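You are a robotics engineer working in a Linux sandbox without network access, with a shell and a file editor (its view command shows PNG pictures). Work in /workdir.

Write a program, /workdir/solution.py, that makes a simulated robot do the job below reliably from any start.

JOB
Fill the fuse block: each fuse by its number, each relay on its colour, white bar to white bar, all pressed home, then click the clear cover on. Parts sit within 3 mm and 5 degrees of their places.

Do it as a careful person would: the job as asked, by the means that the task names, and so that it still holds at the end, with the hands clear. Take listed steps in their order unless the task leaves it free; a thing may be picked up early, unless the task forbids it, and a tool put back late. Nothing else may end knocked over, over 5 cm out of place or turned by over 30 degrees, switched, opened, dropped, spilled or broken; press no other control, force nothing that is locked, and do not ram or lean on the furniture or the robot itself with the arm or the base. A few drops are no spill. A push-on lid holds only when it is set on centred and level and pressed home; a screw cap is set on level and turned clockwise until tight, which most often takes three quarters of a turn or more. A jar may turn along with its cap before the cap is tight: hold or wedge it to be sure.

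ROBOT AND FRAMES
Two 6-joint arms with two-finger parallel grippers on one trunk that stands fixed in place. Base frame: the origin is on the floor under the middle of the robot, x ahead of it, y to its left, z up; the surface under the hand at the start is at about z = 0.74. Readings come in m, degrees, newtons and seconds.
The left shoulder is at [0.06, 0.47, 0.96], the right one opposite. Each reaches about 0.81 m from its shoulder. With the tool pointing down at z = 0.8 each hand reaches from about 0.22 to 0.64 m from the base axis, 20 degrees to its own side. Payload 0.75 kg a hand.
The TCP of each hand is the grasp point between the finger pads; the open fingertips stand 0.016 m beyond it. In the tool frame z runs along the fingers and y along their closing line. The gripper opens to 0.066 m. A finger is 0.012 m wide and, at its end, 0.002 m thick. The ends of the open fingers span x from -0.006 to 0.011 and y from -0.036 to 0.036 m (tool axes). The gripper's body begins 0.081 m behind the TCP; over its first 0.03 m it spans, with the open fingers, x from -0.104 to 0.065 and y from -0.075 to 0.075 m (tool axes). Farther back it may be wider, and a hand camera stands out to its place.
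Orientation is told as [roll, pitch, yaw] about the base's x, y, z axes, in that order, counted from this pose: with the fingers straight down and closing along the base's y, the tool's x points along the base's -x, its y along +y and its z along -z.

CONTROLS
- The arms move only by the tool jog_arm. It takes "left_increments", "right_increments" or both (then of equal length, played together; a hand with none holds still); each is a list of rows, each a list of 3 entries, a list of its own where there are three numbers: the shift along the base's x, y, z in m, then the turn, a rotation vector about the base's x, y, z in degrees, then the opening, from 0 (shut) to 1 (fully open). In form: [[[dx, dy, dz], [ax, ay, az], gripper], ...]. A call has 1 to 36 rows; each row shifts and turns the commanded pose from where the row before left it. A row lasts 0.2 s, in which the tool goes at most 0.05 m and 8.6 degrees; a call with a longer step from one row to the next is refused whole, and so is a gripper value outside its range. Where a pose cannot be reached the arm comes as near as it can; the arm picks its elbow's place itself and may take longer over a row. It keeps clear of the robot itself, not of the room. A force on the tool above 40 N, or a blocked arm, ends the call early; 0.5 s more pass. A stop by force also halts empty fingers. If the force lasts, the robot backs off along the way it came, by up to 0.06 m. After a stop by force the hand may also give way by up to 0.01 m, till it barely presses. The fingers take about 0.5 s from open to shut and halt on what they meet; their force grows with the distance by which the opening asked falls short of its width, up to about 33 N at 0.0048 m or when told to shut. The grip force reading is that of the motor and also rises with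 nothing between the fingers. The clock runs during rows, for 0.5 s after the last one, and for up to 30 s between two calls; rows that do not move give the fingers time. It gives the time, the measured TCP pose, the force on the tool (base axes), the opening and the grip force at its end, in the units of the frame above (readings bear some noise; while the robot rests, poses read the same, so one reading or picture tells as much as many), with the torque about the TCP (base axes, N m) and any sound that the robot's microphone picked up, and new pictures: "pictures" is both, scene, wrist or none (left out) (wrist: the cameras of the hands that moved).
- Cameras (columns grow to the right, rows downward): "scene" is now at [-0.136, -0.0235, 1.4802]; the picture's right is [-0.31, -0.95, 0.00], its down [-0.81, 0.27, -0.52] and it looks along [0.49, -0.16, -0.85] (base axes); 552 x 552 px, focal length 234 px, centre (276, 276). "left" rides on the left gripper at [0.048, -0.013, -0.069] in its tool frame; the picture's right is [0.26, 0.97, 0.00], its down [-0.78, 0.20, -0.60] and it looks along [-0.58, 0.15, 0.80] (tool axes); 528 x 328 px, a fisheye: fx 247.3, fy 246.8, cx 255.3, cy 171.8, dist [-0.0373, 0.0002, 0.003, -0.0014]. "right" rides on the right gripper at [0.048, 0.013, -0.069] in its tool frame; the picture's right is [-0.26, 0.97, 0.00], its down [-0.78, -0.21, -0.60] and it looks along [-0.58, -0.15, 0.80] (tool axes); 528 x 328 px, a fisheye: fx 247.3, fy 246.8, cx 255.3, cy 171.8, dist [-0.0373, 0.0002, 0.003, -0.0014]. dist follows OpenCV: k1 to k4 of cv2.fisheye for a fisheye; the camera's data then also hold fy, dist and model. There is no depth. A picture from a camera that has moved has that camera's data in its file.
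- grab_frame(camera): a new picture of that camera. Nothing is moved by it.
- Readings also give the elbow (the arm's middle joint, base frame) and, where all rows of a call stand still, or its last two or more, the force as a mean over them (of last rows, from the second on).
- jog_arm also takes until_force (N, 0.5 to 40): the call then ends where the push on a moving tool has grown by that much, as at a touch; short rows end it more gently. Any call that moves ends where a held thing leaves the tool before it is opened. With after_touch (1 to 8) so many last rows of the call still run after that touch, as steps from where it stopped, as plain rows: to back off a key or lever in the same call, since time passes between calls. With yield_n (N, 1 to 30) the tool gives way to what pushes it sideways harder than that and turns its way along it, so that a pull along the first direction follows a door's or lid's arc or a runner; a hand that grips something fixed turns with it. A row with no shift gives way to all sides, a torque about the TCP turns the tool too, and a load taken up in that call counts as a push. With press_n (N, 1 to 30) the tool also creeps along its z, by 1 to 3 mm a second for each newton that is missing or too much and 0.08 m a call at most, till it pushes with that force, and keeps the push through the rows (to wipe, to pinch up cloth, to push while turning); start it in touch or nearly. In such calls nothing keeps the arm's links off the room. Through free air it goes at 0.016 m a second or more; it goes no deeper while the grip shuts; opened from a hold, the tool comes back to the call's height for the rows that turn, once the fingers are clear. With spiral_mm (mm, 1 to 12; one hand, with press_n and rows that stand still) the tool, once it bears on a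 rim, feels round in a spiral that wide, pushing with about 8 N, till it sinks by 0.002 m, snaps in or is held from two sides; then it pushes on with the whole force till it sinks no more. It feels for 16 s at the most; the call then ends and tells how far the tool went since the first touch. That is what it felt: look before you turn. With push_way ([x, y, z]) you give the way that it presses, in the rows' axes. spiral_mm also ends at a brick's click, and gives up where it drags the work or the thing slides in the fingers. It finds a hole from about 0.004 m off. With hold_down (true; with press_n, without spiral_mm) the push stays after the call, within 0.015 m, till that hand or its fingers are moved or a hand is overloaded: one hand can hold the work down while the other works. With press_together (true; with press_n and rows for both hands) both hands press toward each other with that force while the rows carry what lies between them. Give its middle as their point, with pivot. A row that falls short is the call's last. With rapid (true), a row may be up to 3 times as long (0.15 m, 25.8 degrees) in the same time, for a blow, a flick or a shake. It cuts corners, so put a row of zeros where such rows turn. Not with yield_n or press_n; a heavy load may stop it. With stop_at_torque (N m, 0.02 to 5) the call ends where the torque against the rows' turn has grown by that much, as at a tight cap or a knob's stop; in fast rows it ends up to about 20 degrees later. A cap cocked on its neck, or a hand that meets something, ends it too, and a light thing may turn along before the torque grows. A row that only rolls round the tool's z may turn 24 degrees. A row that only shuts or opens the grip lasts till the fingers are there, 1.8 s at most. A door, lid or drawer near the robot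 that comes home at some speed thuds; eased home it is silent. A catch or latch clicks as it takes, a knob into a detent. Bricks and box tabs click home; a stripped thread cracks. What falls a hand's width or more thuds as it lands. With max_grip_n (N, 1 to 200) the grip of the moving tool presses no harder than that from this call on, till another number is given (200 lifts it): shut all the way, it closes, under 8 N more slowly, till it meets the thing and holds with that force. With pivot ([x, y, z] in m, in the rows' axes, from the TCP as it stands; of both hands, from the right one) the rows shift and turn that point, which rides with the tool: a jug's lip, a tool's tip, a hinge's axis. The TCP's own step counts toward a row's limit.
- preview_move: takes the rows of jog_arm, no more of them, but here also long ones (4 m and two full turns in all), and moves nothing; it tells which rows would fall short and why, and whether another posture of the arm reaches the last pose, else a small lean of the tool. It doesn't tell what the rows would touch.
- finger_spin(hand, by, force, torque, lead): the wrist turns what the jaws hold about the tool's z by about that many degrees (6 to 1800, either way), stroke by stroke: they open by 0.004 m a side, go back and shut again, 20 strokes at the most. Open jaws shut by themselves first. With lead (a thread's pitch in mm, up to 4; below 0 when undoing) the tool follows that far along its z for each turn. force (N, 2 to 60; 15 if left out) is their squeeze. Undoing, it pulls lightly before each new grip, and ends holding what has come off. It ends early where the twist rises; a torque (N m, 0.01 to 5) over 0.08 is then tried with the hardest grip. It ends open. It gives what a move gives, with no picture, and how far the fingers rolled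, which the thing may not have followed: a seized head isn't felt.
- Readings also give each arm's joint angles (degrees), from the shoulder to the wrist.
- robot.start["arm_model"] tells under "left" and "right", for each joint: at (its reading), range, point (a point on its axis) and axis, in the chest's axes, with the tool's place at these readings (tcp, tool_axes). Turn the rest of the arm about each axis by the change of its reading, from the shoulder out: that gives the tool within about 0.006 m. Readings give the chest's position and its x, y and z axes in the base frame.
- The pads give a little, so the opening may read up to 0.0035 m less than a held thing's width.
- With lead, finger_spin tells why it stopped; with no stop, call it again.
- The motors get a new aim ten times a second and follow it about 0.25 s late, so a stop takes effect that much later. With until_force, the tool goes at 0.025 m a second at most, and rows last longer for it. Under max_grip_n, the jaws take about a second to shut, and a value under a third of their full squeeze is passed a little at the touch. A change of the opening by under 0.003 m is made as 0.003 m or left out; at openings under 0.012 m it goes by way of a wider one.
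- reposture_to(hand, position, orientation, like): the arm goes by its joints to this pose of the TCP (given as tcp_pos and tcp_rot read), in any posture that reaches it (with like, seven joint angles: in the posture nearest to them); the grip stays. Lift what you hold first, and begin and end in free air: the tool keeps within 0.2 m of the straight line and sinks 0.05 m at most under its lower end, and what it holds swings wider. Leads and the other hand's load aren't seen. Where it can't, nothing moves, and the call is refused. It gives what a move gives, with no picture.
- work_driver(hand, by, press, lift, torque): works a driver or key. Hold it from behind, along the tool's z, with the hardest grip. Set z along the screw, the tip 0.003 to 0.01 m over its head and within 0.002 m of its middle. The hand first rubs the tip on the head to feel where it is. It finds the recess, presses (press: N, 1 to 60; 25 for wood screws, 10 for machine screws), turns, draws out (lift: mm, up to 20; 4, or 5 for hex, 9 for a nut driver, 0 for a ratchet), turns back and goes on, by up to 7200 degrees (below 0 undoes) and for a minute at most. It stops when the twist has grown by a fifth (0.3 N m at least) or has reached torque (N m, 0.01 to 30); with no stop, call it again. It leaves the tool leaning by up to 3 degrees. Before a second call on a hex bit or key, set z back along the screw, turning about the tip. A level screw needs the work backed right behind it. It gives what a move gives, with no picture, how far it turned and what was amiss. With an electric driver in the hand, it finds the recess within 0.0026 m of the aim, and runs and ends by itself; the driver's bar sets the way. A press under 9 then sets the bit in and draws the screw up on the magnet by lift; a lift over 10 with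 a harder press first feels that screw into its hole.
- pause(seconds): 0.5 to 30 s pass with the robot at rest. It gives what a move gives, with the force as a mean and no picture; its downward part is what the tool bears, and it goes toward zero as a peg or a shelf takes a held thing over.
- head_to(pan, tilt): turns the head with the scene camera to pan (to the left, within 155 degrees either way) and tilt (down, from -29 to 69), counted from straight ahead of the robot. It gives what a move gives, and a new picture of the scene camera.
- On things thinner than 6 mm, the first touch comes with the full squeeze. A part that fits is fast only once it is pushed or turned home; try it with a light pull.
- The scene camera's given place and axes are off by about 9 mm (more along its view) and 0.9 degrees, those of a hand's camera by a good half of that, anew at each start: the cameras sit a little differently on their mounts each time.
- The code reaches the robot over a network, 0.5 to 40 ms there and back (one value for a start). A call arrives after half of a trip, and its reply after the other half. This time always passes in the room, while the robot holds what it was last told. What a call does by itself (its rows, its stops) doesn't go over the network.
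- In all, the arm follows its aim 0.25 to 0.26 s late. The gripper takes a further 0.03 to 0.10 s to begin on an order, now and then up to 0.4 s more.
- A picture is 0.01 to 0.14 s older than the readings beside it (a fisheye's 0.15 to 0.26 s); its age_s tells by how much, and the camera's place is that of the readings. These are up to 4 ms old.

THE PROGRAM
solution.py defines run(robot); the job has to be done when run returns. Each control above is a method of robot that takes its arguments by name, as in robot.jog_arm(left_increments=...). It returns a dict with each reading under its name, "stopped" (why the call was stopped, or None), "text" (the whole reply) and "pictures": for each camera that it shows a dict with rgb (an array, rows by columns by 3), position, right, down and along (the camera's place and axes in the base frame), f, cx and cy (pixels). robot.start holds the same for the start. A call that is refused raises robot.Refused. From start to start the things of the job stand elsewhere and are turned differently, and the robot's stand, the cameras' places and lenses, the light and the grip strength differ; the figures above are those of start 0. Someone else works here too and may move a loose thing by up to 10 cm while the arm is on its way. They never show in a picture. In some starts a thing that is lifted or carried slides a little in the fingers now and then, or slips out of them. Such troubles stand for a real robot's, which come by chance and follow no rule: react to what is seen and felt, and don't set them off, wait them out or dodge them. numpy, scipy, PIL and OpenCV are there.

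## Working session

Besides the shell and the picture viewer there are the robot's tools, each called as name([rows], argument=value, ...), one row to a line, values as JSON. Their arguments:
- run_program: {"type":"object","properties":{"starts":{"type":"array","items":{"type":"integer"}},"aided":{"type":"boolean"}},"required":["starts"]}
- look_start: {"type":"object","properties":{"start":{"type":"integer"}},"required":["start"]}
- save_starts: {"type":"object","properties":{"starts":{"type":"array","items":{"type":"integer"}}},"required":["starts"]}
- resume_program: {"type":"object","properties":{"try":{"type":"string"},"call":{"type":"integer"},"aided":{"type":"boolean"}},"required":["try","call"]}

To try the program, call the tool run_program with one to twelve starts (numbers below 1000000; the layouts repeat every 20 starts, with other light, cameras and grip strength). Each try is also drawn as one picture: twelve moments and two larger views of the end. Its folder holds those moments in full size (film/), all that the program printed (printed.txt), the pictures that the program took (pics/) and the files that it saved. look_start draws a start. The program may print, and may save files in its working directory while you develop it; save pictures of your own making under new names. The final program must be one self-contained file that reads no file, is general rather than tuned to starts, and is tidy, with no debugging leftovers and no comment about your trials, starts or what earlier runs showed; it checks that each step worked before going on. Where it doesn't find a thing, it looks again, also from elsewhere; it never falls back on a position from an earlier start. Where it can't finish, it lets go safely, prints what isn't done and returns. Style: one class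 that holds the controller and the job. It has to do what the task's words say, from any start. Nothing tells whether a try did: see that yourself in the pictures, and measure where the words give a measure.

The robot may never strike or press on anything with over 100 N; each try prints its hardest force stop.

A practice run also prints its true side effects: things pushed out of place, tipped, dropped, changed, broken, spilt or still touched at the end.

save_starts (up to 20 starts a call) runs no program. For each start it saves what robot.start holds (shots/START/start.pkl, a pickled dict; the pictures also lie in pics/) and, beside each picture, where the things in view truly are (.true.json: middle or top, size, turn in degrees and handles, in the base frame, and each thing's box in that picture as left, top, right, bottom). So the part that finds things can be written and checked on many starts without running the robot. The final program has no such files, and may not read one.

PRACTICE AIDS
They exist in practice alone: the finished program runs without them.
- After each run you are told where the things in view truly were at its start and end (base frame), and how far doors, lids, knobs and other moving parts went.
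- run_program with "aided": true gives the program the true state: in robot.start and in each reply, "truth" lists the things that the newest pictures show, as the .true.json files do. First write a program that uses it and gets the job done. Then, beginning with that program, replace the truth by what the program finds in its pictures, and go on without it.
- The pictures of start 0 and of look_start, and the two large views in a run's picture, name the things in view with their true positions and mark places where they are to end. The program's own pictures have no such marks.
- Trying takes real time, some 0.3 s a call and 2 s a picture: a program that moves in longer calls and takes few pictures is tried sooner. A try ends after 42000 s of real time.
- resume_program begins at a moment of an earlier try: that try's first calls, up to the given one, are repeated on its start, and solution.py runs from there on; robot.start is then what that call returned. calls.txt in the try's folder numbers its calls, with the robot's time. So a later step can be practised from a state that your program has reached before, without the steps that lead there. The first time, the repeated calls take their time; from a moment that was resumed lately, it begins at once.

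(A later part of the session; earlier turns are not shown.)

```bash
cd /workdir && cat src/3_vision.py
```

```text
# ------------------------------------------------------------------------------------------------------------ pictures

def make_view(picture, hand=None, width=None):
    eye = pose(squared_up(np.array([picture[k] for k in ('right', 'down', 'along')], float).T), picture['position'])
    rgb = np.ascontiguousarray(picture['rgb'])
    view = Record(hand=hand, rgb=rgb, eye=eye, maps={}, clear=np.ones(rgb.shape[:2], np.uint8),
                  focal=np.array([picture['f'], picture.get('fy', picture['f'])]),
                  centre=np.array([picture['cx'], picture['cy']]),
                  dist=picture['dist'] if picture.get('model') == 'fisheye' else None)
    if hand:
        view.q, view.width = joints(hand, eye @ inverse(camera_mount(hand))), width
        mask_fingers(view, camera_mount(hand))
    return view


def project(view, P):
    """The pixels of points given in the camera's frame."""
    radius = length(P[..., :2]) + 1e-12
    off_axis = np.minimum(np.arctan2(radius, P[..., 2]), 1.5)
    bent = np.tan(off_axis) if view.dist is None else off_axis * np.polyval([*view.dist[::-1], 1], off_axis ** 2)
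    return (P[..., :2] * (bent / radius)[..., None] * view.focal + view.centre).astype(np.float32)


def sight(view, points):
    return project(view, carry(inverse(view.eye), points))


def sample(image, pixels):
    flat = pixels.reshape(-1, 2).astype(np.float32)
    rows = np.concatenate([flat, np.zeros((-len(flat) % 256, 2), np.float32)]).reshape(-1, 256, 2)
    out = cv2.remap(image, rows, None, cv2.INTER_LINEAR).reshape(-1, *image.shape[2:])
    return out[:len(flat)].reshape(*pixels.shape[:-1], *image.shape[2:])


def mask_fingers(view, mount):
    """Marks as clear what lies within the lens' circle and beside the fingers."""
    view.clear[:] = 0
    cv2.circle(view.clear[2:-2], (int(view.centre[0]), int(view.centre[1])), 252, 1, -1)
    for depths in ((0, 20), (20, 40), (40, 60), (60, 85)):
        for side, points in zip((-1, 1), finger_points(view.width, depths)):
            if depths[0] >= 40:
                points = np.vstack([points, points + [.012, side * .008, 0]])
            hull = cv2.convexHull(np.round(project(view, carry(inverse(mount), points))).astype(np.int32))
            cv2.fillConvexPoly(view.clear, hull, 0)
            cv2.polylines(view.clear, [hull], True, 0, 7)


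def colour_cell(rgb):
    top = rgb.max(-1) + 12
    first, second = (((rgb[..., k] - rgb[..., k + 1]) / top * 63 + 64).astype(np.int32) for k in (0, 1))
    return (np.log(top / 12) * 5).astype(np.int32) * 128 ** 2 + first * 128 + second


def colour_density(rgb):
    """How a paint spreads over the colour cells under shade, gloss and grain."""
    shade, gloss = np.meshgrid(np.arange(-1.7, .55, .02), np.arange(0, 1, .02))
    weight = (np.exp(-(shade / .4) ** 2) + .25 * np.exp(-(shade / 1.3) ** 2)) * (np.exp(-gloss / .22) + .02)
    lit = np.maximum(np.add(rgb, 4) * np.exp(shade[..., None] * [.88, 1, 1.1]) - 4, 0)
    white = (gloss * np.exp(np.minimum(shade, 0)))[..., None] * [200, 196, 186]
    cells = colour_cell(np.minimum((lit ** 2.2 + white ** 2.2) ** (1 / 2.2), 255))
    layers = np.bincount(cells.ravel(), weight.ravel() / weight.sum(), 16 * 128 ** 2).astype(np.float32)
    return np.array([cv2.GaussianBlur(layer, (0, 0), blur) + .2 * cv2.GaussianBlur(layer, (0, 0), 2.5 * blur)
                     for layer, blur in zip(layers.reshape(16, 128, 128), 1.2 + 9 * np.exp(-np.arange(.5, 16) / 5))])


def colour_tables():
    paints = {name: np.mean([colour_density(c) for c in tones], 0) for name, tones in PAINT.items()}
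    paints['brown'] *= .6
    ground = sum(colour_density(c) * GROUND.count(c) for c in set(GROUND)) / len(GROUND)
    rest = ground + .1 * sum(paints.values()) + 3e-6
    return {name: (255 * d / (.9 * d + rest)).astype(np.uint8).ravel() for name, d in paints.items()}


COLOUR_TABLES = colour_tables()


def likeness(view, colour, pixels):
    """How likely the pixels are to show this paint, from 0 to 1."""
    if not view.maps:
        cells = colour_cell(cv2.GaussianBlur(view.rgb.astype(np.float32), (0, 0), .7))
        view.maps = {name: table[cells] for name, table in COLOUR_TABLES.items()}
    return sample(view.maps[colour], pixels) / np.float32(255)


def slopes(view, lines, span):
    """The change of colour over a span of samples along each line, against the line's brightness."""
    rgb = sample(view.rgb, lines).astype(np.float32)
    return length(rgb[..., span:, :] - rgb[..., :-span, :]) / (rgb.max((-1, -2))[..., None] + 25)


def across(view, R, p, edges, offsets, screens=()):
    """Lines of pixels across the edges of a body at several poses (R, p), running outward.

    With them go the number of faces that show at each edge, whether the line is in sight, and how far a small twist
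    of the body moves the edge along its line.
    """
    ray = edges.at - (view.eye[:3, 3] - p)[:, None] @ R
    faces = ((ray * edges.first).sum(-1) < 0).astype(int) + ((ray * edges.second).sum(-1) < 0)
    out = unit(np.cross(edges.along, ray))
    out *= np.where((out * (edges.first + edges.second)).sum(-1, keepdims=True) < 0, -1, 1)
    pixel, back = length(ray)[..., None] / view.focal[0], R.transpose(0, 2, 1)
    points = edges.at @ back + p[:, None]
    middle = sight(view, points)
    lines = middle[:, :, None] + (sight(view, points + out * pixel @ back) - middle)[:, :, None] * offsets[:, None]
    seen = sample(view.clear, lines) * ~hidden(points, view.eye[:3, 3], screens)[..., None]
    return Record(pixels=lines, faces=faces, seen=seen, ray=ray,
                  moves=np.concatenate([out, np.cross(edges.at, out)], -1) / pixel)


def peak_of(strength, offsets, reach):
    """The height and the place of the highest peak on each line, near ones preferred."""
    best = (strength * (1 - .4 * (offsets / reach) ** 2)).argmax(-1)[..., None]
    top = np.take_along_axis(strength, best, -1)
    near = np.maximum(strength - .45 * top, 0) * (np.abs(offsets - offsets[best]) < 2.1)
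    return top[..., 0], (near * offsets).sum(-1) / (near.sum(-1) + 1e-9)


def trace(view, T, edges, reach, screens, by_hue):
    """Finds edges of known colours near their places: their moves and offsets, and how many were in sight."""
    offsets = np.arange(-reach - 1.5, reach + 1.51, .5)
    lines = across(view, T[None, :3, :3], T[None, :3, 3], edges, offsets, screens)
    use = ((lines.faces[0] == 1) | (edges.first == edges.second).all(1)) & (lines.seen[0, :, len(offsets) // 2] > 0)
    if not use.any():
        return np.zeros((0, 6)), np.zeros(0), 0
    pixels, seen, step = lines.pixels[0, use], lines.seen[0, use], edges.step[use]
    aside = unit(pixels[:, -1:] - pixels[:, :1])[..., ::-1] * [1, -1]
    level = np.log(sum(sample(view.rgb, pixels + k * aside) / 3 for k in (-1, 0, 1)) + 15)
    change = level[:, :-4] - level[:, 4:]
    if by_hue:
        change -= change.mean(-1, keepdims=True)
    agreed = (change * unit(step)[:, None]).sum(-1)
    strength = (agreed - .7 * length(change - agreed[..., None] * unit(step)[:, None])) * seen[:, :-4] * seen[:, 4:]
    top, offset = peak_of(strength, offsets[2:-2], reach)
    found = (top > .16 * length(step)) & (np.abs(offset) < reach)
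    return lines.moves[0, use][found], offset[found], use.sum()


def flatten(view, frame, half, cell):
    """The picture as it falls on a square in the plane of a frame, indexed by x and y, and where it is clear."""
    steps = np.arange(-round(half / cell), round(half / cell) + 1) * cell
    points = carry(frame, lattice(steps, steps, [0])[:, :, 0])
    pixels = sight(view, points)
    smooth = cv2.GaussianBlur(view.rgb.astype(np.float32), (0, 0), .8)
    clear = sample(view.clear, pixels) * ~hidden(points, view.eye[:3, 3], [BASE_PLATE])
    return sample(smooth, pixels), clear.astype(np.float32)


def stencil(half, cell, rectangles, ground=0.):
    """A square picture, indexed by x and y, of rectangles (x, y, width, height in millimetres, value)."""
    count = 2 * round(half / cell) + 1
    fine = (np.arange(4 * count) + .5 - 2 * count) / 4 * cell / MM
    image = np.full((4 * count, 4 * count, *np.shape(ground)), ground, np.float32)
    for x, y, width, height, value in rectangles:
        image[np.ix_(np.abs(fine - x) < width / 2, np.abs(fine - y) < height / 2)] = value
    return cv2.resize(image, (count, count), interpolation=cv2.INTER_AREA)


def scan(layers, template, cell, yaws):
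    """The planar pose at which a template matches best; layers gives the picture to match for each yaw."""
    best, middle = (-np.inf, None), len(template) // 2
    for yaw in yaws:
        turned = cv2.warpAffine(template, cv2.getRotationMatrix2D((middle, middle), yaw, 1), template.shape[:2])
        match = sum(cv2.filter2D(np.ascontiguousarray(layer), -1, np.ascontiguousarray(kernel),
                                 borderType=cv2.BORDER_CONSTANT)
                    for layer, kernel in zip(np.atleast_3d(layers(yaw)).transpose(2, 0, 1),
                                             np.atleast_3d(turned).transpose(2, 0, 1)))
        if match.max() > best[0]:
            at = np.array(np.unravel_index(match.argmax(), match.shape)) - len(match) // 2
            best = match.max(), pose(spin(Z * yaw * DEG), [*at * cell, 0])
    return best[1]


def scan_board(views, guess, yaws):
    cell, total, count = 4 * MM, 0, .5
    for view in views:
        rgb, clear = flatten(view, guess, .56, cell)
        total = total + clear * np.clip((.45 - np.log((rgb[..., 0] + 6) / (rgb[..., 2] + 6))) / .4, -1, 1)
        count = count + clear
    racks = [(*rack.pose[:2, 3] / MM, *rack.half[:2] * 2 / MM, -1.5) for rack in RACKS]
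    template = stencil(.4, cell, [(0, 0, 740, 250, -1), (0, 0, 688, 198, 1), (110, 0, 440, 150, .4), *racks])
    return guess @ scan(lambda yaw: total / count, template, cell, yaws)


def scan_block(views, guess, half):
    """Finds the block by the pattern on its top and by the strip of labels on its foot."""
    def contrast(rgb):
        top = np.log(rgb.max(-1) + 15)
        layers = np.dstack([top, top - np.log(rgb.min(-1) + 15)])
        return np.clip(cv2.GaussianBlur(layers, (0, 0), .6) - cv2.GaussianBlur(layers, (0, 0), 3), -.25, .25)

    cell, some_colour, layers = 2 * MM, (160, 110, 70), []
    for level in (0, LABEL_LEVEL * MM):
        flat = [flatten(view, guess @ shift(level * Z), half, cell) for view in views]
        count = sum(clear for _, clear in flat)[..., None] + 1
        layers.append(sum(contrast(rgb) * clear[..., None] for rgb, clear in flat) / count)
    top = [(*row[:4], row[5]) for row in block_pattern([some_colour] * len(SOCKETS))]
    foot = [(0, LABELS[0][1], 180, 18, BAR_WHITE)] + [(*label, some_colour) for label in LABELS]
    template = np.dstack([contrast(stencil(.12, cell, pattern, BLOCK_GREY)) for pattern in (top, foot)])
    layers = np.dstack(layers)
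    return guess @ scan(lambda yaw: layers, template, cell, range(0, 360, 3))


def scan_cover(views, guess, half):
    cell, total, count = 2 * MM, 0, 1
    for view in views:
        rgb, clear = flatten(view, guess, half, cell)
        dx, dy = (cv2.Sobel(np.log(rgb + 15), cv2.CV_32F, *order) for order in ((0, 1), (1, 0)))
        grain = ((dx + 1j * dy) ** 2).sum(-1)
        clear = cv2.erode(clear, np.ones((3, 3)))
        total, count = total + clear * grain / (np.abs(grain) + .15), count + clear
    template = stencil(.11, cell, [(x, 0, 4, 85, 1) for x in (-93.5, 93.5)]
                       + [(0, y, 180, 4, -1) for y in (-45.5, 45.5)] + [(0, 0, 60, 30, -.25)])
    layers = total / count
    return guess @ scan(lambda yaw: (layers * np.exp(-2j * yaw * DEG)).real.astype(np.float32), template, cell,
                        range(0, 180, 2))


def read_colours(views, block):
    """The colour that each socket asks for, by its marks and its label against the block's own grey."""
    def tint(rgb, grey):
        step = np.log(np.add(rgb, 15.) / np.add(grey, 15.))
        return step - step.mean(-1, keepdims=True)

    def seen(view, places):
        points = carry(block, np.array(places) * MM)
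        pixels, open_to_view = sight(view, points), ~hidden(points, view.eye[:3, 3], moved(block, BLOCK[1:]))
        return sample(view.rgb, pixels)[sample(view.clear, pixels) * open_to_view > 0]

    colours = []
    for k, (kind, x, y) in enumerate(SOCKETS):
        marks = [(a, b + t * h, 0) for a, b, _, h, _ in socket_marks(kind, x, y) for t in (-.3, -.1, .1, .3)]
        marks += [(a + s * 11, b + t, LABEL_LEVEL) for a, b, *_ in LABELS[k:k + 1] for s in (-1, 1) for t in range(-5, 6)]
        plain = [(x + s * 11, y + t, 0) for s in (-1, 1) for t in (-10, -7, 7, 10)]
        tints = [row for view in views if len(seen(view, plain)) > 2
                 for row in tint(seen(view, marks), np.median(seen(view, plain), 0))]
        if len(tints) < 12:
            raise RuntimeError('the colours on the block cannot be read')
        known = tint(list(MARKS[kind].values()), BLOCK_GREY)
        shown, known = (t / (length(t)[..., None] + .1) for t in (np.mean(tints, 0), known))
        colours.append(list(MARKS[kind])[length(known - shown).argmin()])
    return colours
```

```bash
cd /workdir && cat src/4_parts.py
```

```text
# ------------------------------------------------------------------------------------------------------ fitting bodies

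def stiffness(ups, sideways, upward, tilt, yaw):
    """How firmly bodies keep to their poses, from the upward way in each one's frame and spreads in mm and degrees."""
    up, out = ups[:, :, None] * ups[:, None], np.zeros((len(ups), 6, 6))
    out[:, :3, :3] = (np.eye(3) - up) / (sideways * MM) ** 2 + up / (upward * MM) ** 2
    out[:, 3:, 3:] = (np.eye(3) - up) / (tilt * DEG) ** 2 + up / (yaw * DEG) ** 2
    return out


def fit(views, R, p, firm, reaches, measure):
    """Moves each pose (R, p) till its edges lie where measure finds them in the views; gives poses and scores."""
    total = np.zeros((len(R), 6, 1))
    for reach in reaches:
        H, b, score, count = firm.copy(), -firm @ total, 0, 5
        for view in views:
            moves, offset, weight, merit, seen = measure(view, R, p, reach)
            weighed = (moves * weight[..., None]).transpose(0, 2, 1)
            H, b = H + weighed @ moves, b + weighed @ offset[..., None]
            near = (.18 / length(p - view.eye[:3, 3])) ** 2
            score, count = score + near * merit.sum(1), count + near * seen.sum(1)
        step = np.linalg.solve(H, b)
        total += step
        R, p = R @ Rotation.from_rotvec(step[:, 3:, 0]).as_matrix(), p + (R @ step[:, :3])[..., 0]
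    return R, p, score / count


def by_outline(part, screens):
    """A measure for fit: where the part's paint ends."""
    def measure(view, R, p, reach):
        lines = across(view, R, p, SHAPE[part.kind].outline, np.linspace(-.9, .9, 8) * reach, screens)
        paint, seen = likeness(view, part.colour, lines.pixels), (lines.faces == 1) * lines.seen.min(-1)
        if part.kind == 'relay':
            paint = np.maximum(paint, .6 * likeness(view, 'grey', lines.pixels) * (np.arange(8) < 5))
        filled = np.maximum.accumulate(paint[..., ::-1], -1).mean(-1) + np.minimum.accumulate(paint, -1).mean(-1)
        weight = np.clip(paint[..., :3].max(-1) - paint[..., 5:].min(-1), 0, 1) + .025 * reach
        merit = paint[..., :3].mean(-1) - paint[..., 5:].mean(-1)
        return lines.moves, 1.25 * (filled - 1) * reach, seen * weight / 2, seen * merit, seen
    return measure


def by_edges(edges, colour, screens):
    """A measure for fit: where the picture changes most, favouring places that have the paint on their inner side."""
    def measure(view, R, p, reach):
        offsets = np.arange(-reach - 1.5, reach + 1.51, .5)
        lines = across(view, R, p, edges, offsets, screens)
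        strength, seen = slopes(view, lines.pixels, 4), (lines.faces > 0) * lines.seen.min(-1)
        if colour:
            paint = likeness(view, colour, lines.pixels)
            inner, outer = paint[..., :-4], paint[..., 4:]
            strength *= .35 + .65 * np.where(lines.faces[..., None] == 1, np.clip(inner - outer + .4, 0, 1),
                                             np.maximum(inner, outer))
        top, offset = peak_of(strength, offsets[2:-2], reach + .5)
        weight = seen * np.minimum(top / .14, 1) / (1 + (offset / (.55 * reach)) ** 2) ** 2
        return lines.moves, offset, weight, weight, seen
    return measure


def pin_score(views, part, R, p, screens):
    """How well edges, and for a relay brass, show where the pins would be."""
    shape, score, count = SHAPE[part.kind], 0, 0
    for view in views:
        lines = across(view, R, p, shape.pin_edges, np.linspace(-2, 2, 9), screens)
        seen = lines.seen[..., 4] * ~behind(shape.pin_edges.at, shape.pin_edges.at - lines.ray, shape.half + 1.5 * MM)
        near = (.18 / length(p - view.eye[:3, 3])) ** 2
        merit = np.minimum(slopes(view, lines.pixels, 3).max(-1) / .2, 1) - .5
        if part.kind == 'relay':
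            merit += .7 * (likeness(view, 'brass', lines.pixels[:, :, :4]).max(-1) - .35)
        score, count = score + near * (seen * merit).mean(1), count + near
    return score / count


def bar_score(views, R, p, screens=()):
    """How clearly a relay's top steps from pale to dark where the inner edge of its white bar would be."""
    strips, score, count = lattice(np.linspace(-9, 9, 7), np.arange(-11.25, -3, 1.5), [12.5])[:, :, 0] * MM, 0, 1
    for view in views:
        ray, points = view.eye[:3, 3] - p, strips @ R.transpose(0, 2, 1)[:, None] + p[:, None, None]
        pixels, facing = sight(view, points), np.clip(((unit(ray) * R[:, :, 2]).sum(1) - .35) * 4, 0, 1)
        seen = (sample(view.clear, pixels) * ~hidden(points, view.eye[:3, 3], screens)).mean((1, 2))
        pale, weight = np.log(sample(view.rgb, pixels).mean(-1) + 10), (.18 / length(ray)) ** 2 * facing * seen ** 4
        steps = np.minimum(pale[..., :2], pale[..., 1:3]) - np.maximum(pale[..., 3:5], pale[..., 4:])
        step = np.percentile(steps, 20, axis=1).max(1)
        score, count = score + weight * (np.clip(step / .2, -.3, 1) - .25), count + weight
    return score / count


def bar_evidence(views, T):
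    """For each quarter turn of a relay's pose, how well its white bar shows where it then belongs."""
    ways = T @ QUARTER_TURNS
    return sum(bar_score([view], ways[:, :3, :3], ways[:, :3, 3]) for view in views)


def spill(views, part, T):
    """How much the views agree that the paint goes on beside a part, as it does on a larger thing."""
    sides = np.array([side for side in (X, -X, Y, -Y, Z, -Z) if abs(T[2, :3] @ side) < .6])
    points = carry(T, sides * (SHAPE[part.kind].half + 8 * MM))
    paint = [np.where(sample(v.clear, sight(v, points)), likeness(v, part.colour, sight(v, points)), 1) for v in views]
    return np.min(paint, 0).max()


def best_views(views, point, most):
    """The nearest views that show a point well, from directions that differ."""
    around = point + CORNERS * 15 * MM
    gain = np.array([(sample(v.clear, sight(v, around)) * ~hidden(around, v.eye[:3, 3], [BASE_PLATE])).mean() ** 3
                     / length(point - v.eye[:3, 3]) ** 2 for v in views])
    ways, chosen = unit(np.array([v.eye[:3, 3] - point for v in views])), []
    while len(chosen) < most and gain.max() > 3:
        k = gain.argmax()
        chosen.append(views[k])
        gain *= 1 - .6 * np.clip(ways @ ways[k], 0, 1) ** 20
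        gain[k] = 0
    return chosen


def painted_spots(views, grid, colours):
    """For each colour, the points of a grid at which the views agree on a small patch of it, best first."""
    totals, count = {colour: 0 for colour in colours}, .2
    for view in views:
        pixels = sight(view, grid)
        weight = sample(view.clear, pixels) * ~hidden(grid, view.eye[:3, 3], [BASE_PLATE])
        weight = weight / (length(grid - view.eye[:3, 3]) / .2) ** 3
        count = count + weight
        for colour in colours:
            totals[colour] = totals[colour] + weight * likeness(view, colour, pixels)
    spots = {}
    for colour, total in totals.items():
        fill = (total / count) ** 2
        score = ndimage.gaussian_filter(fill, (1.2, 1.2, 0)) - ndimage.uniform_filter(fill, (15, 15, 1))
        best = score.max(2)
        peaks = np.argwhere((best == ndimage.maximum_filter(best, 7)) & (best > .06))
        spots[colour] = [grid[i, j, score[i, j].argmax()] for i, j in sorted(peaks, key=lambda ij: -best[tuple(ij)])]
    return spots


def sharpen(views, part, R, p, firm, screens):
    """Fits nearly right poses of a part to its edges; gives them with their scores."""
    R, p, sharp = fit(views, R, p, firm, (3, 2.5, 2, 1.5, 1.5), by_edges(SHAPE[part.kind].edges, part.colour, screens))
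    return R, p, .6 * sharp + .6 * fit(views, R, p, firm, (3.5,), by_outline(part, screens))[2]


def refit(views, part, T, axis, spreads, screens, wide=False):
    """A part's pose near T and its score; the spreads are those of stiffness, with an axis in place of upward.

    A wide search also sets out from places all round T.
    """
    steps = lattice(*[(-1, 0, 1)] * 3).reshape(-1, 3)
    steps = steps[wide & np.isin(np.abs(steps).sum(1), (1, 2))] * 3.5 * MM
    R = np.array([spin(axis * turn * spreads[3] * DEG) @ T[:3, :3] for turn in [0, 0, -2, 2] + [0] * len(steps)])
    p, ray = carry(T, np.vstack([np.zeros((4, 3)), steps])), (T[:3, 3] - views[0].eye[:3, 3]) @ R
    firm = stiffness(axis @ R, *spreads)
    flat = firm + stiffness(unit(ray), 100, .2, .5, 100)
    reach = 3 * spreads[0] * MM * views[0].focal[0] / length(ray[0]) + 3
    R[1:4], p[1:4], _ = fit(views, R[1:4], p[1:4], flat[1:4], np.geomspace(reach, 4, 5), by_outline(part, screens))
    R, p, score = sharpen(views, part, R, p, firm, screens)
    k = np.argmax(score + np.r_[.09, .04, 0, 0, [.02] * len(steps)])
    return pose(R[k], p[k]), score[k]


def fit_part(views, part, point, board, solids):
    """The likeliest pose of a part near a point, with its score and its lead over other ways to point its pins."""
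    shape, relay, floor = SHAPE[part.kind], part.kind == 'relay', moved(board, [TABLE, BOARD])
    near = [b for b in solids if gap(point, [b]) < .06] + [BASE_PLATE]
    outline = by_outline(part, near)

    def sharpened(R, p, firm, bonus):
        R, p, score = sharpen(views, part, R, p, firm, near)
        return R, p, score + bonus

    found = []
    for x, y in RACK_PLACES[part.kind]:
        T = board @ shift([x * MM, y * MM, .0135 + shape.half[2]])
        if length(T[:3, 3] - point) < .02:
            found.append(sharpened(T[None, :3, :3], T[None, :3, 3], stiffness(Z[None], .5, .2, .2, 1), .1))
    level = [(0, 0)] if relay else [(0, 0), (0, 90), (90, 0)]
    leaning = [(45, 0), (0, 45)] if relay else [(0, 45), (0, -45), (45, 90), (-45, 90)]
    for tilts, spread, bonus in ((level, .3, .04), (level + leaning, 40, 0)):
        R = np.array([spin(Z * yaw * DEG) @ spin(X * a * DEG) @ spin(Y * b * DEG) for a, b in tilts
                      for yaw in (range(0, 90, 18 if bonus else 30) if relay else range(0, 180, 30))])
        R, p, score = fit(views, R, np.tile(point, (len(R), 1)), stiffness(R[:, 2], 20, 10, spread, 60), (12, 10, 8, 6, 5),
                          outline)
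        R, p = (a[np.argsort(-score)[:3]] for a in (R, p))
        if relay:
            R = (R[:, None] @ [np.eye(3), spin(X * 90 * DEG), spin(Y * 90 * DEG)]).reshape(-1, 3, 3)
            p = p.repeat(3, 0)
        firm = stiffness(R[:, 2], 10, 10, spread, 30)
        found.append(sharpened(*fit(views, R, p, firm, (5, 4, 3), outline)[:2], firm, bonus))
    R, p, score = map(np.concatenate, zip(*found))
    turns = [spin(Z * a * DEG) @ spin(X * b * DEG) for b in (0, 180) for a in range(0, 360, 90 if relay else 360)]
    R, p, score = (R[:, None] @ turns).reshape(-1, 3, 3), p.repeat(len(turns), 0), score.repeat(len(turns))
    body, pins = (e.at @ R.transpose(0, 2, 1) + p[:, None] for e in (shape.edges, shape.pin_edges))
    rest = np.minimum(gap(body, floor + near).min(1), gap(pins, floor).min(1))
    score = score - np.clip(30 * np.abs(rest) - .06, 0, .3) - .3 * (R[:, 2, 2] < -.8) * (gap(body, floor).min(1) > .008)
    score = score + .7 * pin_score(views, part, R, p, near) + (.35 * bar_score(views, R, p, near) if relay else 0)
    k = score.argmax()
    settle = rest[k] if np.abs(R[k, 2]).max() > np.cos(2 * DEG) and abs(rest[k]) < 3 * MM else 0
    T = pose(R[k], p[k] - settle * Z)
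    lead = score[k] - score[R[:, :, 2] @ R[k, :, 2] < .7].max()
    return T, score[k] - (.4 * spill(views, part, T) if T[2, 2] < .99 else 0), lead


# -------------------------------------------------------------------------------------------------------------- grasps

MOST_LEAN = 36 * DEG  # of the tool from upright, so that the gripper's body stays off the table


def grasp_list(kind):
    """Ways to take a part: the tool's pose in the part's frame, slanted about the closing line and rolled across it.

    A grasp from the top serves the right hand to insert the part; one from the side serves the left to hand it over.
    A fuse that lies hemmed in can also be pinched between its top and the end of a pin.
    """
    shape, out = SHAPE[kind], []
    lines = [(s * axis, -Z, np.zeros(3), 0) for axis in (X, Y) for s in (-1, 1)]
    if kind == 'fuse':
        lines += [(s * Z, X, np.array([0, y * MM, -shape.pin_length / 2]), 3) for s in (-1, 1) for _, y, _ in shape.pins]
    for closing, straight, middle, cost in lines:
        size = np.ptp(shape.points @ closing)
        for slant, roll, deep in lattice(range(-175, 181, 5), (0, -15, 15), (3, 0, -3, -6)).reshape(-1, 3):
            approach = spin(closing * slant * DEG) @ straight
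            bite, skew = shape.half @ np.abs(approach) + deep * MM, size / 2 * abs(roll) * DEG
            if cost and (deep < 3 or abs(approach[0]) < .9) or bite - skew < 7 * MM or approach[2] == -1 and deep > 0:
                continue
            tool = gripping(approach, closing, middle + approach * deep * MM)
            serves = 'right' if approach[2] == -1 else 'left' if tool[2, 0] > .9999 and size > .02 else None
            out.append(Record(tool=pose(spin(tool[:3, 0] * roll * DEG)) @ tool, size=size, serves=serves, roll=roll,
                              bite=bite + skew, cost=cost + abs(roll) / 5 + max(0, 13 - (bite - skew) / MM) / 2))
    return out


GRASPS = {kind: grasp_list(kind) for kind in SHAPE}
DIRECT_GRASPS = {(kind, hand): [g for g in GRASPS[kind] if g.serves == hand] for kind in SHAPE for hand in SIDE}


def between_pads(hold, points):
    """A thing's pose in the tool frame once the pads have squared and centred it."""
    axis = hold[:3, np.abs(hold[1, :3]).argmax()]
    axis = axis * np.sign(axis[1])
    T = pose(spin(unit(np.cross(axis, Y)) * angle(axis, Y)) @ hold[:3, :3], hold[:3, 3])
    return shift(-Y * (carry(T, points)[:, 1].min() + carry(T, points)[:, 1].max()) / 2) @ T


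def topples(kind, hold, anyhow=False):
    """For a part in the hand: each turn about its z that makes x a face to lie on, and how far it falls to lie so."""
    for turn in QUARTER_TURNS[::1 if kind == 'relay' else 2]:
        fall = max(0, angle((hold @ turn)[:3, 0], Z) - MOST_LEAN)
        if fall < (90 if anyhow else 27 if kind == 'relay' else 58) * DEG:
            yield turn, fall
```

```bash
cd /workdir && cat src/5_control.py
```

```text
# ------------------------------------------------------------------------------------------------------------- the job

SAFE_LEVEL = .835  # nothing on the board reaches this high, unless the cover lies astray on the parts
HOVER = .05  # how far before a grasp the hand lines up
LAST_LOOK = shift([-.012, 0, -.055])  # where it stops to look before that
DRAG_WIDTH = .007
PARKED = {'left': pose(spin(Z * -30 * DEG) @ DOWN, (.29, .36, .97)),
          'right': pose(spin(Z * 15 * DEG) @ DOWN, (.31, -.40, .97))}
# A part is handed over with its top turned up and toward the right arm, and its x toward the left hand's fingertips.
ACROSS = unit(np.array([.12, 1, 0]))
MEETING = pose(np.c_[-unit(Z + ACROSS), np.cross(ACROSS, Z), unit(Z - ACROSS)], (.33, 0, .87))
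FROM_THE_TOP = gripping(-Z, -X, np.zeros(3))
# Swings of the joints: a spiral of the fingertips that grows to a millimetre, and a twisting to and fro.
SPIRAL = np.array([(.2 + .8 * t) * MM / .22 * np.array([0, 0, 0, np.cos(8 * np.pi * t), np.sin(8 * np.pi * t), 0])
                   for t in np.arange(1, 33) / 32])
WIGGLE = np.array([[0, 0, 0, 0, 0, turn * DEG] for turn in (-8, -8, 0, 8, 8, 0) * 5])
MOST_STEPS, MOST_SETBACKS = 200, 30
ARM_SPREAD = np.r_[np.array([1, 1.5, 1.5, 2, 2.5, 2.5]) * DEG, [4 * MM] * 3, [.6 * DEG] * 3]
VIEW_SPREAD = np.diag(np.r_[[.35 * MM] * 3, [.12 * DEG] * 3] ** 2)

# Looks as (x, y on the board in mm, side of the camera round the board's z, slant, distance), in degrees and mm.
SURVEY = {'right': [(0, 0, -90, 20, 230), (-20, 10, -10, 35, 190), (0, 10, 70, 20, 210), (170, 0, -130, 25, 240),
                    (-160, -20, -90, 25, 210), (-150, 90, -30, 35, 210), (-130, 110, 50, 25, 210)],
          'left': [(-170, 0, -90, 20, 230), (-200, 80, -150, 35, 210), (-270, -30, 150, 25, 210),
                   (-290, 60, -90, 25, 220), (-340, 70, 170, 35, 210), (-390, -30, -60, 15, 220),
                   (-400, 70, -100, 30, 220), (-390, 10, 70, 30, 210)]}
BLOCK_LOOKS = [(0, 0, -90, 25, 200), (-30, 0, 0, 40, 180), (0, 10, 80, 30, 200), (30, 0, -160, 35, 180)]
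COVER_LOOKS = [(0, 0, side, 25, 250) for side in (-90, -170, 10, 80)]
WIDE_SURVEY = {'right': [(x, y, side, 25, 240) for x in (-200, -70, 70, 220) for y, side in ((-60, 0), (170, -80))],
               'left': [(x, y, side, 25, 240) for x in (-560, -470, -340, -220) for y, side in ((-50, 180), (150, -90))]}


class FuseBlockJob:
    """Drives the two arms and does the job. A step that fails raises RuntimeError with the reason."""

    def __init__(self, robot):
        self.robot, self.reply = robot, robot.start
        self.aim = {hand: self.told(hand) for hand in SIDE}
        self.grip = {hand: 1. for hand in SIDE}
        self.bias = {hand: np.zeros(6) for hand in SIDE}  # learnt part of the gap between the joints' aims and angles
        self.offset = {hand: np.zeros(6) for hand in SIDE}  # true joint angles less their readings
        self.mount = {hand: camera_mount(hand) for hand in SIDE}
        self.place = {'board': None, 'block': None}
        self.doubt = np.diag(np.r_[ARM_SPREAD, ARM_SPREAD, np.ones(12)] ** 2)  # of offsets, mounts and places
        self.edges = {'board': BOARD_EDGES, 'block': block_edges([None] * len(SOCKETS))}
        self.parts, self.bad_places, self.basin = [], [], BASIN_ABOUT
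        self.held = {hand: None for hand in SIDE}
        self.surveyed = self.covered = self.cover_astray = False
        self.cover_stand = None
        self.setbacks = 0

    # ------------------------------------------------------------------------------------------------------- the arms

    def told(self, hand):
        turn = Rotation.from_euler('xyz', self.reply[hand + '_tcp_rot'], degrees=True).as_matrix()
        return pose(turn @ DOWN, self.reply[hand + '_tcp_pos'])

    def solve(self, hand, T):
        """The joint angles for a pose, or for the nearest one toward the shoulder."""
        inward = unit((shoulder(hand) - T[:3, 3] + .2 * T[:3, 2]))
        for back in np.arange(0, .05, .001):
            q = joints(hand, shift(inward * back) @ T)
            if q is not None:
                return q
        raise RuntimeError(f'the {hand} arm does not reach there')

    def leeway(self, hand, T, points):
        """How far the joints stay from their ends at a tool pose; below zero if some points meet the base or basin."""
        q = joints(hand, T)
        if q is None:
            return -1
        both, at = np.array([q, q - self.offset[hand]]), carry(inverse(self.place['board']) @ T, points) - self.basin
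        if ((at[:, 2] < 2 * MM) & (length(at[:, :2]) < BASIN_RADIUS + 2 * MM + .45 * at[:, 2])).any() \
                or gap(carry(T, points), [BASE_PLATE]).min() < .008 \
                or gap(carry(forward(hand, both[1]), points), [BASE_GUARD]).min() < 0:
            return -1
        return min((both - JOINT_RANGE[0]).min(), (JOINT_RANGE[1] - both).min(), (q[2] - 25 * DEG) / 2)

    def angles(self, hand):
        return self.solve(hand, self.told(hand))

    def tool(self, hand):
        return forward(hand, self.angles(hand) + self.offset[hand])

    def width(self, hand):
        return self.reply[hand + '_grip_width']

    def reposture(self, hand, T):
        """Goes to a pose in free air, which also makes the arm's aim known."""
        turn = Rotation.from_matrix(T[:3, :3] @ DOWN).as_euler('xyz', degrees=True)
        self.reply = self.robot.reposture_to(hand=hand, position=T[:3, 3].tolist(), orientation=turn.tolist())
        self.aim[hand] = self.told(hand) if self.reply['stopped'] else T

    def send(self, hand, aims, still=0, pictures='none'):
        """Plays the rows that lead through some aims; gives the reason of a stop, or None."""
        rows = []
        for T in aims:
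            step, turn = T[:3, 3] - self.aim[hand][:3, 3], rotvec(T[:3, :3] @ self.aim[hand][:3, :3].T) / DEG
            count = int(max(length(step) / .049, length(turn) / 8.5)) + 1
            rows += [[(step / count).tolist(), (turn / count).tolist(), self.grip[hand]]] * count
            self.aim[hand] = T
        rows += [[[0, 0, 0], [0, 0, 0], self.grip[hand]]] * still
        for k in range(0, len(rows), 36):
            self.reply = self.robot.jog_arm(**{hand + '_increments': rows[k:k + 36]}, pictures=pictures)
            if 'out of reach' in self.reply['text']:
                self.aim[hand] = self.told(hand)
                raise RuntimeError(f'the {hand} arm does not reach there')
            if self.reply['stopped']:
                self.aim[hand] = self.told(hand)
                return self.reply['stopped']
        return None

    def lead(self, hand, q, way):
        """The aim that brings the joints to q against gravity and their friction, when they move this way."""
        T, screws = chain(hand, q)
        lever = (screws[:3] + np.cross(screws[3:].T, T[:3, 3] - .1 * T[:3, 2]).T)[2]
        sag = np.array([.05, 2.55 * lever[1], 1.85 * lever[2], 0, .05, 0])
        friction = np.array([.27, 1.6 * abs(lever[1]), .45, .15, .13, .22])
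        return forward(hand, q + self.bias[hand] + (sag + friction * np.clip(way, -1, 1)) * DEG)

    def learn(self, hand, goal, moved_joints):
        self.bias[hand] += .4 * moved_joints * np.clip(goal - self.angles(hand), -.6 * DEG, .6 * DEG)

    def through(self, hand, poses):
        """Sends the tool through true poses; gives the reason of a stop, or None."""
        path = [self.angles(hand)] + [self.solve(hand, T) - self.offset[hand] for T in poses]
        ways = [(q - path[max(k - 5, 0)]) / (.1 * DEG) for k, q in enumerate(path)]
        stop = self.send(hand, [self.lead(hand, q, way) for q, way in zip(path[1:], ways[1:])])
        self.learn(hand, path[-1], (np.abs(ways[-1]) > 1) & (not stop))
        return stop

    def glide(self, hand, T, step=.01):
        """Moves the tool along a straight line."""
        start = self.tool(hand)
        way, turn = T[:3, 3] - start[:3, 3], rotvec(T[:3, :3] @ start[:3, :3].T)
        count = int(max(length(way) / step, length(turn) / (6 * DEG))) + 1
        self.through(hand, [pose(spin(turn * t) @ start[:3, :3], start[:3, 3] + way * t)
                            for t in np.arange(1, count + 1) / count])

    def feed(self, hand, T, way):
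        """Moves the tool to a pose in short steps along a way, till something stops it; gives how much is left."""
        def left():
            return (T[:3, 3] - self.tool(hand)[:3, 3]) @ way

        for back in np.linspace(left(), 0, int(abs(left()) / (4.5 * MM)) + 2)[1:]:
            for _ in range(2):
                self.glide(hand, shift(-back * way) @ T)
                if left() < back + (3 if back else 1.5) * MM:
                    break
            else:
                break
        return left()

    def bulk(self, hand):
        """Points on the hand and on what it holds, in the tool frame."""
        held, points = self.held[hand], hand_points(OPEN * self.grip[hand])
        return np.vstack([points, carry(held.hold, held.points)]) if held else points

    def safe_level(self):
        return SAFE_LEVEL + .05 * self.cover_astray

    def lift_to_safety(self, hand, T):
        """The pose above T at which the hand and what it holds clear everything."""
        return shift(Z * max(0, self.safe_level() - carry(T, self.bulk(hand))[:, 2].min())) @ T

    def travel(self, hand, T):
        """Moves the tool up, over everything and down to a pose."""
        start, end = self.lift_to_safety(hand, self.tool(hand)), self.lift_to_safety(hand, T)
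        first, last = self.solve(hand, start), self.solve(hand, end)
        count = int(max(np.abs(last - first).max() / (7.5 * DEG), length(end[:3, 3] - start[:3, 3]) / .035)) + 1
        path = [start]
        for t in np.arange(1, count + 1) / count:
            over = forward(hand, first + (last - first) * t)
            over[2, 3] = start[2, 3] + (end[2, 3] - start[2, 3]) * t
            path.append(self.lift_to_safety(hand, over))
        if end[2, 3] > T[2, 3] + .005:
            path += [end] + [shift(Z * (end[2, 3] - T[2, 3]) * t) @ T for t in (.6, .25, 0)]
        stop = self.through(hand, path + [T])
        if stop or length(self.tool(hand)[:3, 3] - T[:3, 3]) > .025:
            raise RuntimeError(f'the {hand} arm did not get through: {stop}')

    def settle(self, hand, T, within):
        """Works the joints through their friction till the tool stands at a pose."""
        goal = self.solve(hand, T) - self.offset[hand]
        for _ in range(5):
            off = untwist(inverse(T) @ self.tool(hand))
            if length(off[:3] * [1, 1, .5]) < within and length(off[3:]) < DEG:
                return
            wrong = goal - self.angles(hand)
            moving = np.abs(wrong) > np.array([.07, .07, .07, .2, .15, .3]) * DEG
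            aim = np.where(moving, self.solve(hand, self.lead(hand, goal, np.sign(wrong))),
                           self.solve(hand, self.aim[hand]))
            stop = self.send(hand, [forward(hand, aim)])
            if stop:
                raise RuntimeError(f'the {hand} arm was stopped: {stop}')
            self.learn(hand, goal, moving)

    def fingers(self, hand, width):
        self.grip[hand] = min(1., width / OPEN)
        self.send(hand, [], still=1)

    def park(self, hand):
        if length(self.tool(hand)[:3, 3] - PARKED[hand][:3, 3]) > .04:
            self.travel(hand, PARKED[hand])

    # --------------------------------------------------------------------------------------------------------- seeing

    def look(self, hand):
        """A view from a hand's camera, taken at rest."""
        for _ in range(4):
            before = self.told(hand)
            self.send(hand, [], still=1, pictures='wrist')
            change = untwist(inverse(before) @ self.told(hand))
            if length(change[:3]) < 1.5 * MM and length(change[3:]) < .5 * DEG:
                break
        view = make_view(self.reply['pictures'][hand], hand, self.width(hand))
        view.q = self.angles(hand) if view.q is None else view.q
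        self.update_eye(view)
        return view

    def update_eye(self, view):
        view.eye = forward(view.hand, view.q + self.offset[view.hand]) @ self.mount[view.hand]
        mask_fingers(view, self.mount[view.hand])

    def floor(self):
        return moved(self.place['board'], [TABLE, BOARD])

    def solids(self, without=None):
        """The boxes of all that stands on the table."""
        boxes = moved(self.place['board'], RACKS)
        if self.place['block'] is not None:
            boxes += moved(self.place['block'], BLOCK)
        for part in self.parts:
            if part is not without and part.seated:
                boxes += moved(self.socket(part), SHAPE[part.kind].boxes[:1])
            elif part is not without and part.pose is not None:
                boxes += moved(part.pose, SHAPE[part.kind].boxes)
        return boxes

    def socket(self, part):
        _, x, y = SOCKETS[part.number]
        return self.place['block'] @ shift([x * MM, y * MM, SHAPE[part.kind].half[2] + .2 * MM])

    def viewpoint(self, hand, target, side, slant, distance):
        """The tool pose that shows a target above the fingertips from one side; None if the arm cannot go there."""
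        R = spin(Z * (side - 180) * DEG) @ spin(Y * (28 - slant) * DEG) @ DOWN
        lens = self.mount[hand][:3, 3]
        T = pose(R, target - R @ (lens + unit(TIP - lens) * distance))
        points = carry(T, self.bulk(hand))
        free = points[:, 2].min() > self.safe_level() - .04 and gap(points, self.solids() + [BASE_PLATE]).min() > .018 \
            and gap(points, moved(self.place['board'], [BEYOND])).min() > 0
        return T if free and self.leeway(hand, T, self.bulk(hand)) > 6 * DEG else None

    def sweep(self, looks, about=np.zeros(3)):
        """Takes each of the looks, or the nearest that the arm can take, at places counted from a point on the board.

        After each setback they are taken from a somewhat different side.
        """
        views, board = [], self.place['board']
        yaw = np.arctan2(board[1, 0], board[0, 0]) / DEG + (0, 20, -20)[self.setbacks % 3]
        changes = sorted(((turn, lean, back) for turn in range(-75, 76, 15) for lean in (-10, 0, 10, 20, 30)
                          for back in (0, 30, 60)), key=lambda c: abs(c[0]) / 15 + abs(c[1]) / 7 + c[2] / 25)
        for hand, rows in looks.items():
            self.park(OTHER[hand])
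            self.grip[hand] = 0. if self.held[hand] else 1.
            for x, y, side, slant, distance in rows:
                target = carry(board, about + [x * MM, y * MM, .01])
                poses = (self.viewpoint(hand, target, yaw + side + turn, slant + lean, (distance + back) * MM)
                         for turn, lean, back in changes)
                T = next((T for T in poses if T is not None), None)
                if T is not None and self.attempt(self.travel, hand, T):
                    views.append(self.look(hand))
        return views

    def loosen(self, name, sideways, upward, yaw):
        """Allows that the board or the block has moved by so many millimetres and degrees."""
        k = 24 + 6 * list(self.place).index(name)
        self.doubt[k:k + 6, k:k + 6] += np.diag(np.r_[np.array([sideways, sideways, upward]) * MM, 0, 0, yaw * DEG] ** 2)

    def guess(self, name, T, sideways, yaw):
        """Starts the place of the board or the block anew."""
        k = 24 + 6 * list(self.place).index(name)
        self.place[name], self.doubt[k:k + 6], self.doubt[:, k:k + 6] = T, 0, 0
        self.doubt[k + 3, k + 3] = self.doubt[k + 4, k + 4] = (.05 * DEG) ** 2
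        self.loosen(name, sideways, .2, yaw)

    def calibrate(self, views, names, reaches, keep=True):
        """Fits the arms' offsets, the cameras' mounts and the things' places to the edges in some views.

        Gives for each thing the share of its edges in sight that were found.
        """
        prior, total = np.linalg.inv(self.doubt), np.zeros(36)
        screens = [BASE_PLATE] + self.solids()[len(RACKS):]
        for reach in reaches:
            H, b, tally = prior.copy(), -prior @ total, {name: np.array([0, 30]) for name in names}
            for view, name in ((view, name) for view in views for name in names):
                back = inverse(self.place[name])
                if name == 'block' and length(carry(back, view.eye[:3, 3])) > .3:
                    continue
                holding = self.held[view.hand]
                boxes = moved(view.eye @ inverse(self.mount[view.hand]) @ holding.hold, holding.boxes) if holding else []
                moves, offset, count = trace(view, self.place[name], self.edges[name], reach, screens + boxes,
                                             name == 'board')
                tally[name] += (np.abs(offset) < 1.2).sum(), count
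                if len(offset) < 15:
                    continue
                weight = 1 / (1 + (offset / (.35 * reach)) ** 2) ** 2 / (.5 * reach) ** 2
                firm, from_camera = moves.T @ (moves * weight[:, None]), adjoint(back @ view.eye)
                soft = np.linalg.inv(np.eye(6) + firm @ from_camera @ VIEW_SPREAD @ from_camera.T)
                A, k, j = np.zeros((6, 36)), 12 * list(SIDE).index(view.hand), 24 + 6 * list(self.place).index(name)
                A[:, k:k + 6] = -adjoint(back) @ chain(view.hand, view.q + self.offset[view.hand])[1]
                A[:, k + 6:k + 12], A[:, j:j + 6] = -from_camera, np.eye(6)
                H, b = H + A.T @ soft @ firm @ A, b + A.T @ soft @ moves.T @ (weight * offset)
            step = np.linalg.solve(H, b)
            total += step
            for hand, change in zip(SIDE, step[:24].reshape(2, 12)):
                self.offset[hand], self.mount[hand] = self.offset[hand] + change[:6], self.mount[hand] @ twist(change[6:])
            for name, change in zip(self.place, step[24:].reshape(2, 6)):
                if self.place[name] is not None:
                    self.place[name] = self.place[name] @ twist(change)
            for view in views:
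                self.update_eye(view)
        if keep:
            self.doubt = np.linalg.inv(H)
        return {name: found / count for name, (found, count) in tally.items()}

    def survey(self):
        """Finds the board, the block and the parts, and calibrates the arms on the way."""
        for hand in SIDE:
            self.park(hand)
        scene = make_view(self.robot.head_to(pan=-15, tilt=55)['pictures']['scene'])
        before = inverse(self.place['board']) @ self.place['block'] if self.parts else None
        self.place['board'] = scan_board([scene], pose(spin(Z * -90 * DEG), (.35, -.15, BOARD_LEVEL)), range(-30, 31, 2))
        views = self.sweep(SURVEY)
        self.guess('board', scan_board(views, self.place['board'], range(-4, 5)), 20, 3)
        if self.calibrate(views, ['board'], (26, 22, 18, 14, 10, 7, 5, 4, 3), keep=False)['board'] < .3:
            raise RuntimeError('the work board is not found')
        above = self.place['board'] @ shift(Z * BLOCK_HEIGHT)
        near = [view for view in views if view.hand == 'right' and length(view.eye[:3, 3] - above[:3, 3]) < .35]
        for T in ([] if before is None else [self.place['board'] @ before]) + [None]:
            self.guess('block', scan_block(near, above, .26) if T is None else T, 3, 2)
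            if self.calibrate(views, ['board', 'block'], (5, 4, 3), keep=False)['block'] > .45:
                break
        if not self.parts:
            colours = read_colours(near, self.place['block'])
            self.edges['block'] = block_edges([MARKS[kind][colour] for (kind, _, _), colour in zip(SOCKETS, colours)])
            self.parts = [Record(number=k, kind=SOCKETS[k][0], colour=colour, name=f'{colour} {SOCKETS[k][0]}',
                                 pose=None, lead=0, seated=False, checked=False, decoys=[], failed=[])
                          for k, colour in enumerate(colours)]
        if self.calibrate(views, ['board', 'block'], (3, 2, 2))['block'] < .25:
            raise RuntimeError('the fuse block is not found')
        self.find_basin([view for view in views if view.hand == 'left'])
        loose = [part for part in self.parts[::-1]
                 if not part.seated and not any(held and held.part is part for held in self.held.values())]
        self.find_parts(views, loose)
        missing = [part for part in loose if part.pose is None]
        if missing:
            self.find_parts(views + self.sweep(WIDE_SURVEY), missing)
        self.surveyed = True

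    def find_basin(self, views):
        p = carry(self.place['board'], BASIN_ABOUT + lattice(range(-30, 31, 10), range(-16, 17, 8), [0]).reshape(-1, 3) * MM)
        R = np.tile(np.eye(3), (len(p), 1, 1))
        _, p, score = fit(views, R, p, stiffness(R[:, 2], 10, .3, .05, .05), (5, 4, 3, 2), by_edges(BASIN_EDGES, None, []))
        self.basin = self.on_board(shift(p[score.argmax()]))

    def find_parts(self, views, missing, around=None):
        """Looks in some views for parts: all over the bench, or round one point."""
        levels = [-5, 4, 14, 24, 33, 44]
        grid = lattice(np.arange(-620, 340, 4), np.arange(-125, 250, 4), levels) * MM
        if around is not None:
            grid = lattice(*[np.arange(-132, 133, 4)] * 2, levels) * MM
            grid += carry(inverse(self.place['board']), around) * [1, 1, 0]
        spots = painted_spots(views, carry(self.place['board'], grid), {part.colour for part in missing})
        for part in missing:
            part.pose = None
        for part in missing:
            solids, best, tried = self.solids(part), .55, 0
            for point in sorted(spots[part.colour], key=lambda p: around is not None and length(p - around) > .02):
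                chosen = best_views(views, point, 6)
                if len(chosen) < 2 or gap(point, solids[len(RACKS):]) < 1 * MM:
                    continue
                T, score, lead = fit_part(chosen, part, point, self.place['board'], solids)
                score -= .3 * any(length(T[:3, 3] - p) < .015 for p in part.decoys)
                if score > best and gap(T[:3, 3], solids) > 2 * MM:
                    best, part.pose, part.lead = score, T, lead
                tried += 1
                if tried == 8 or best > .8:
                    break
```

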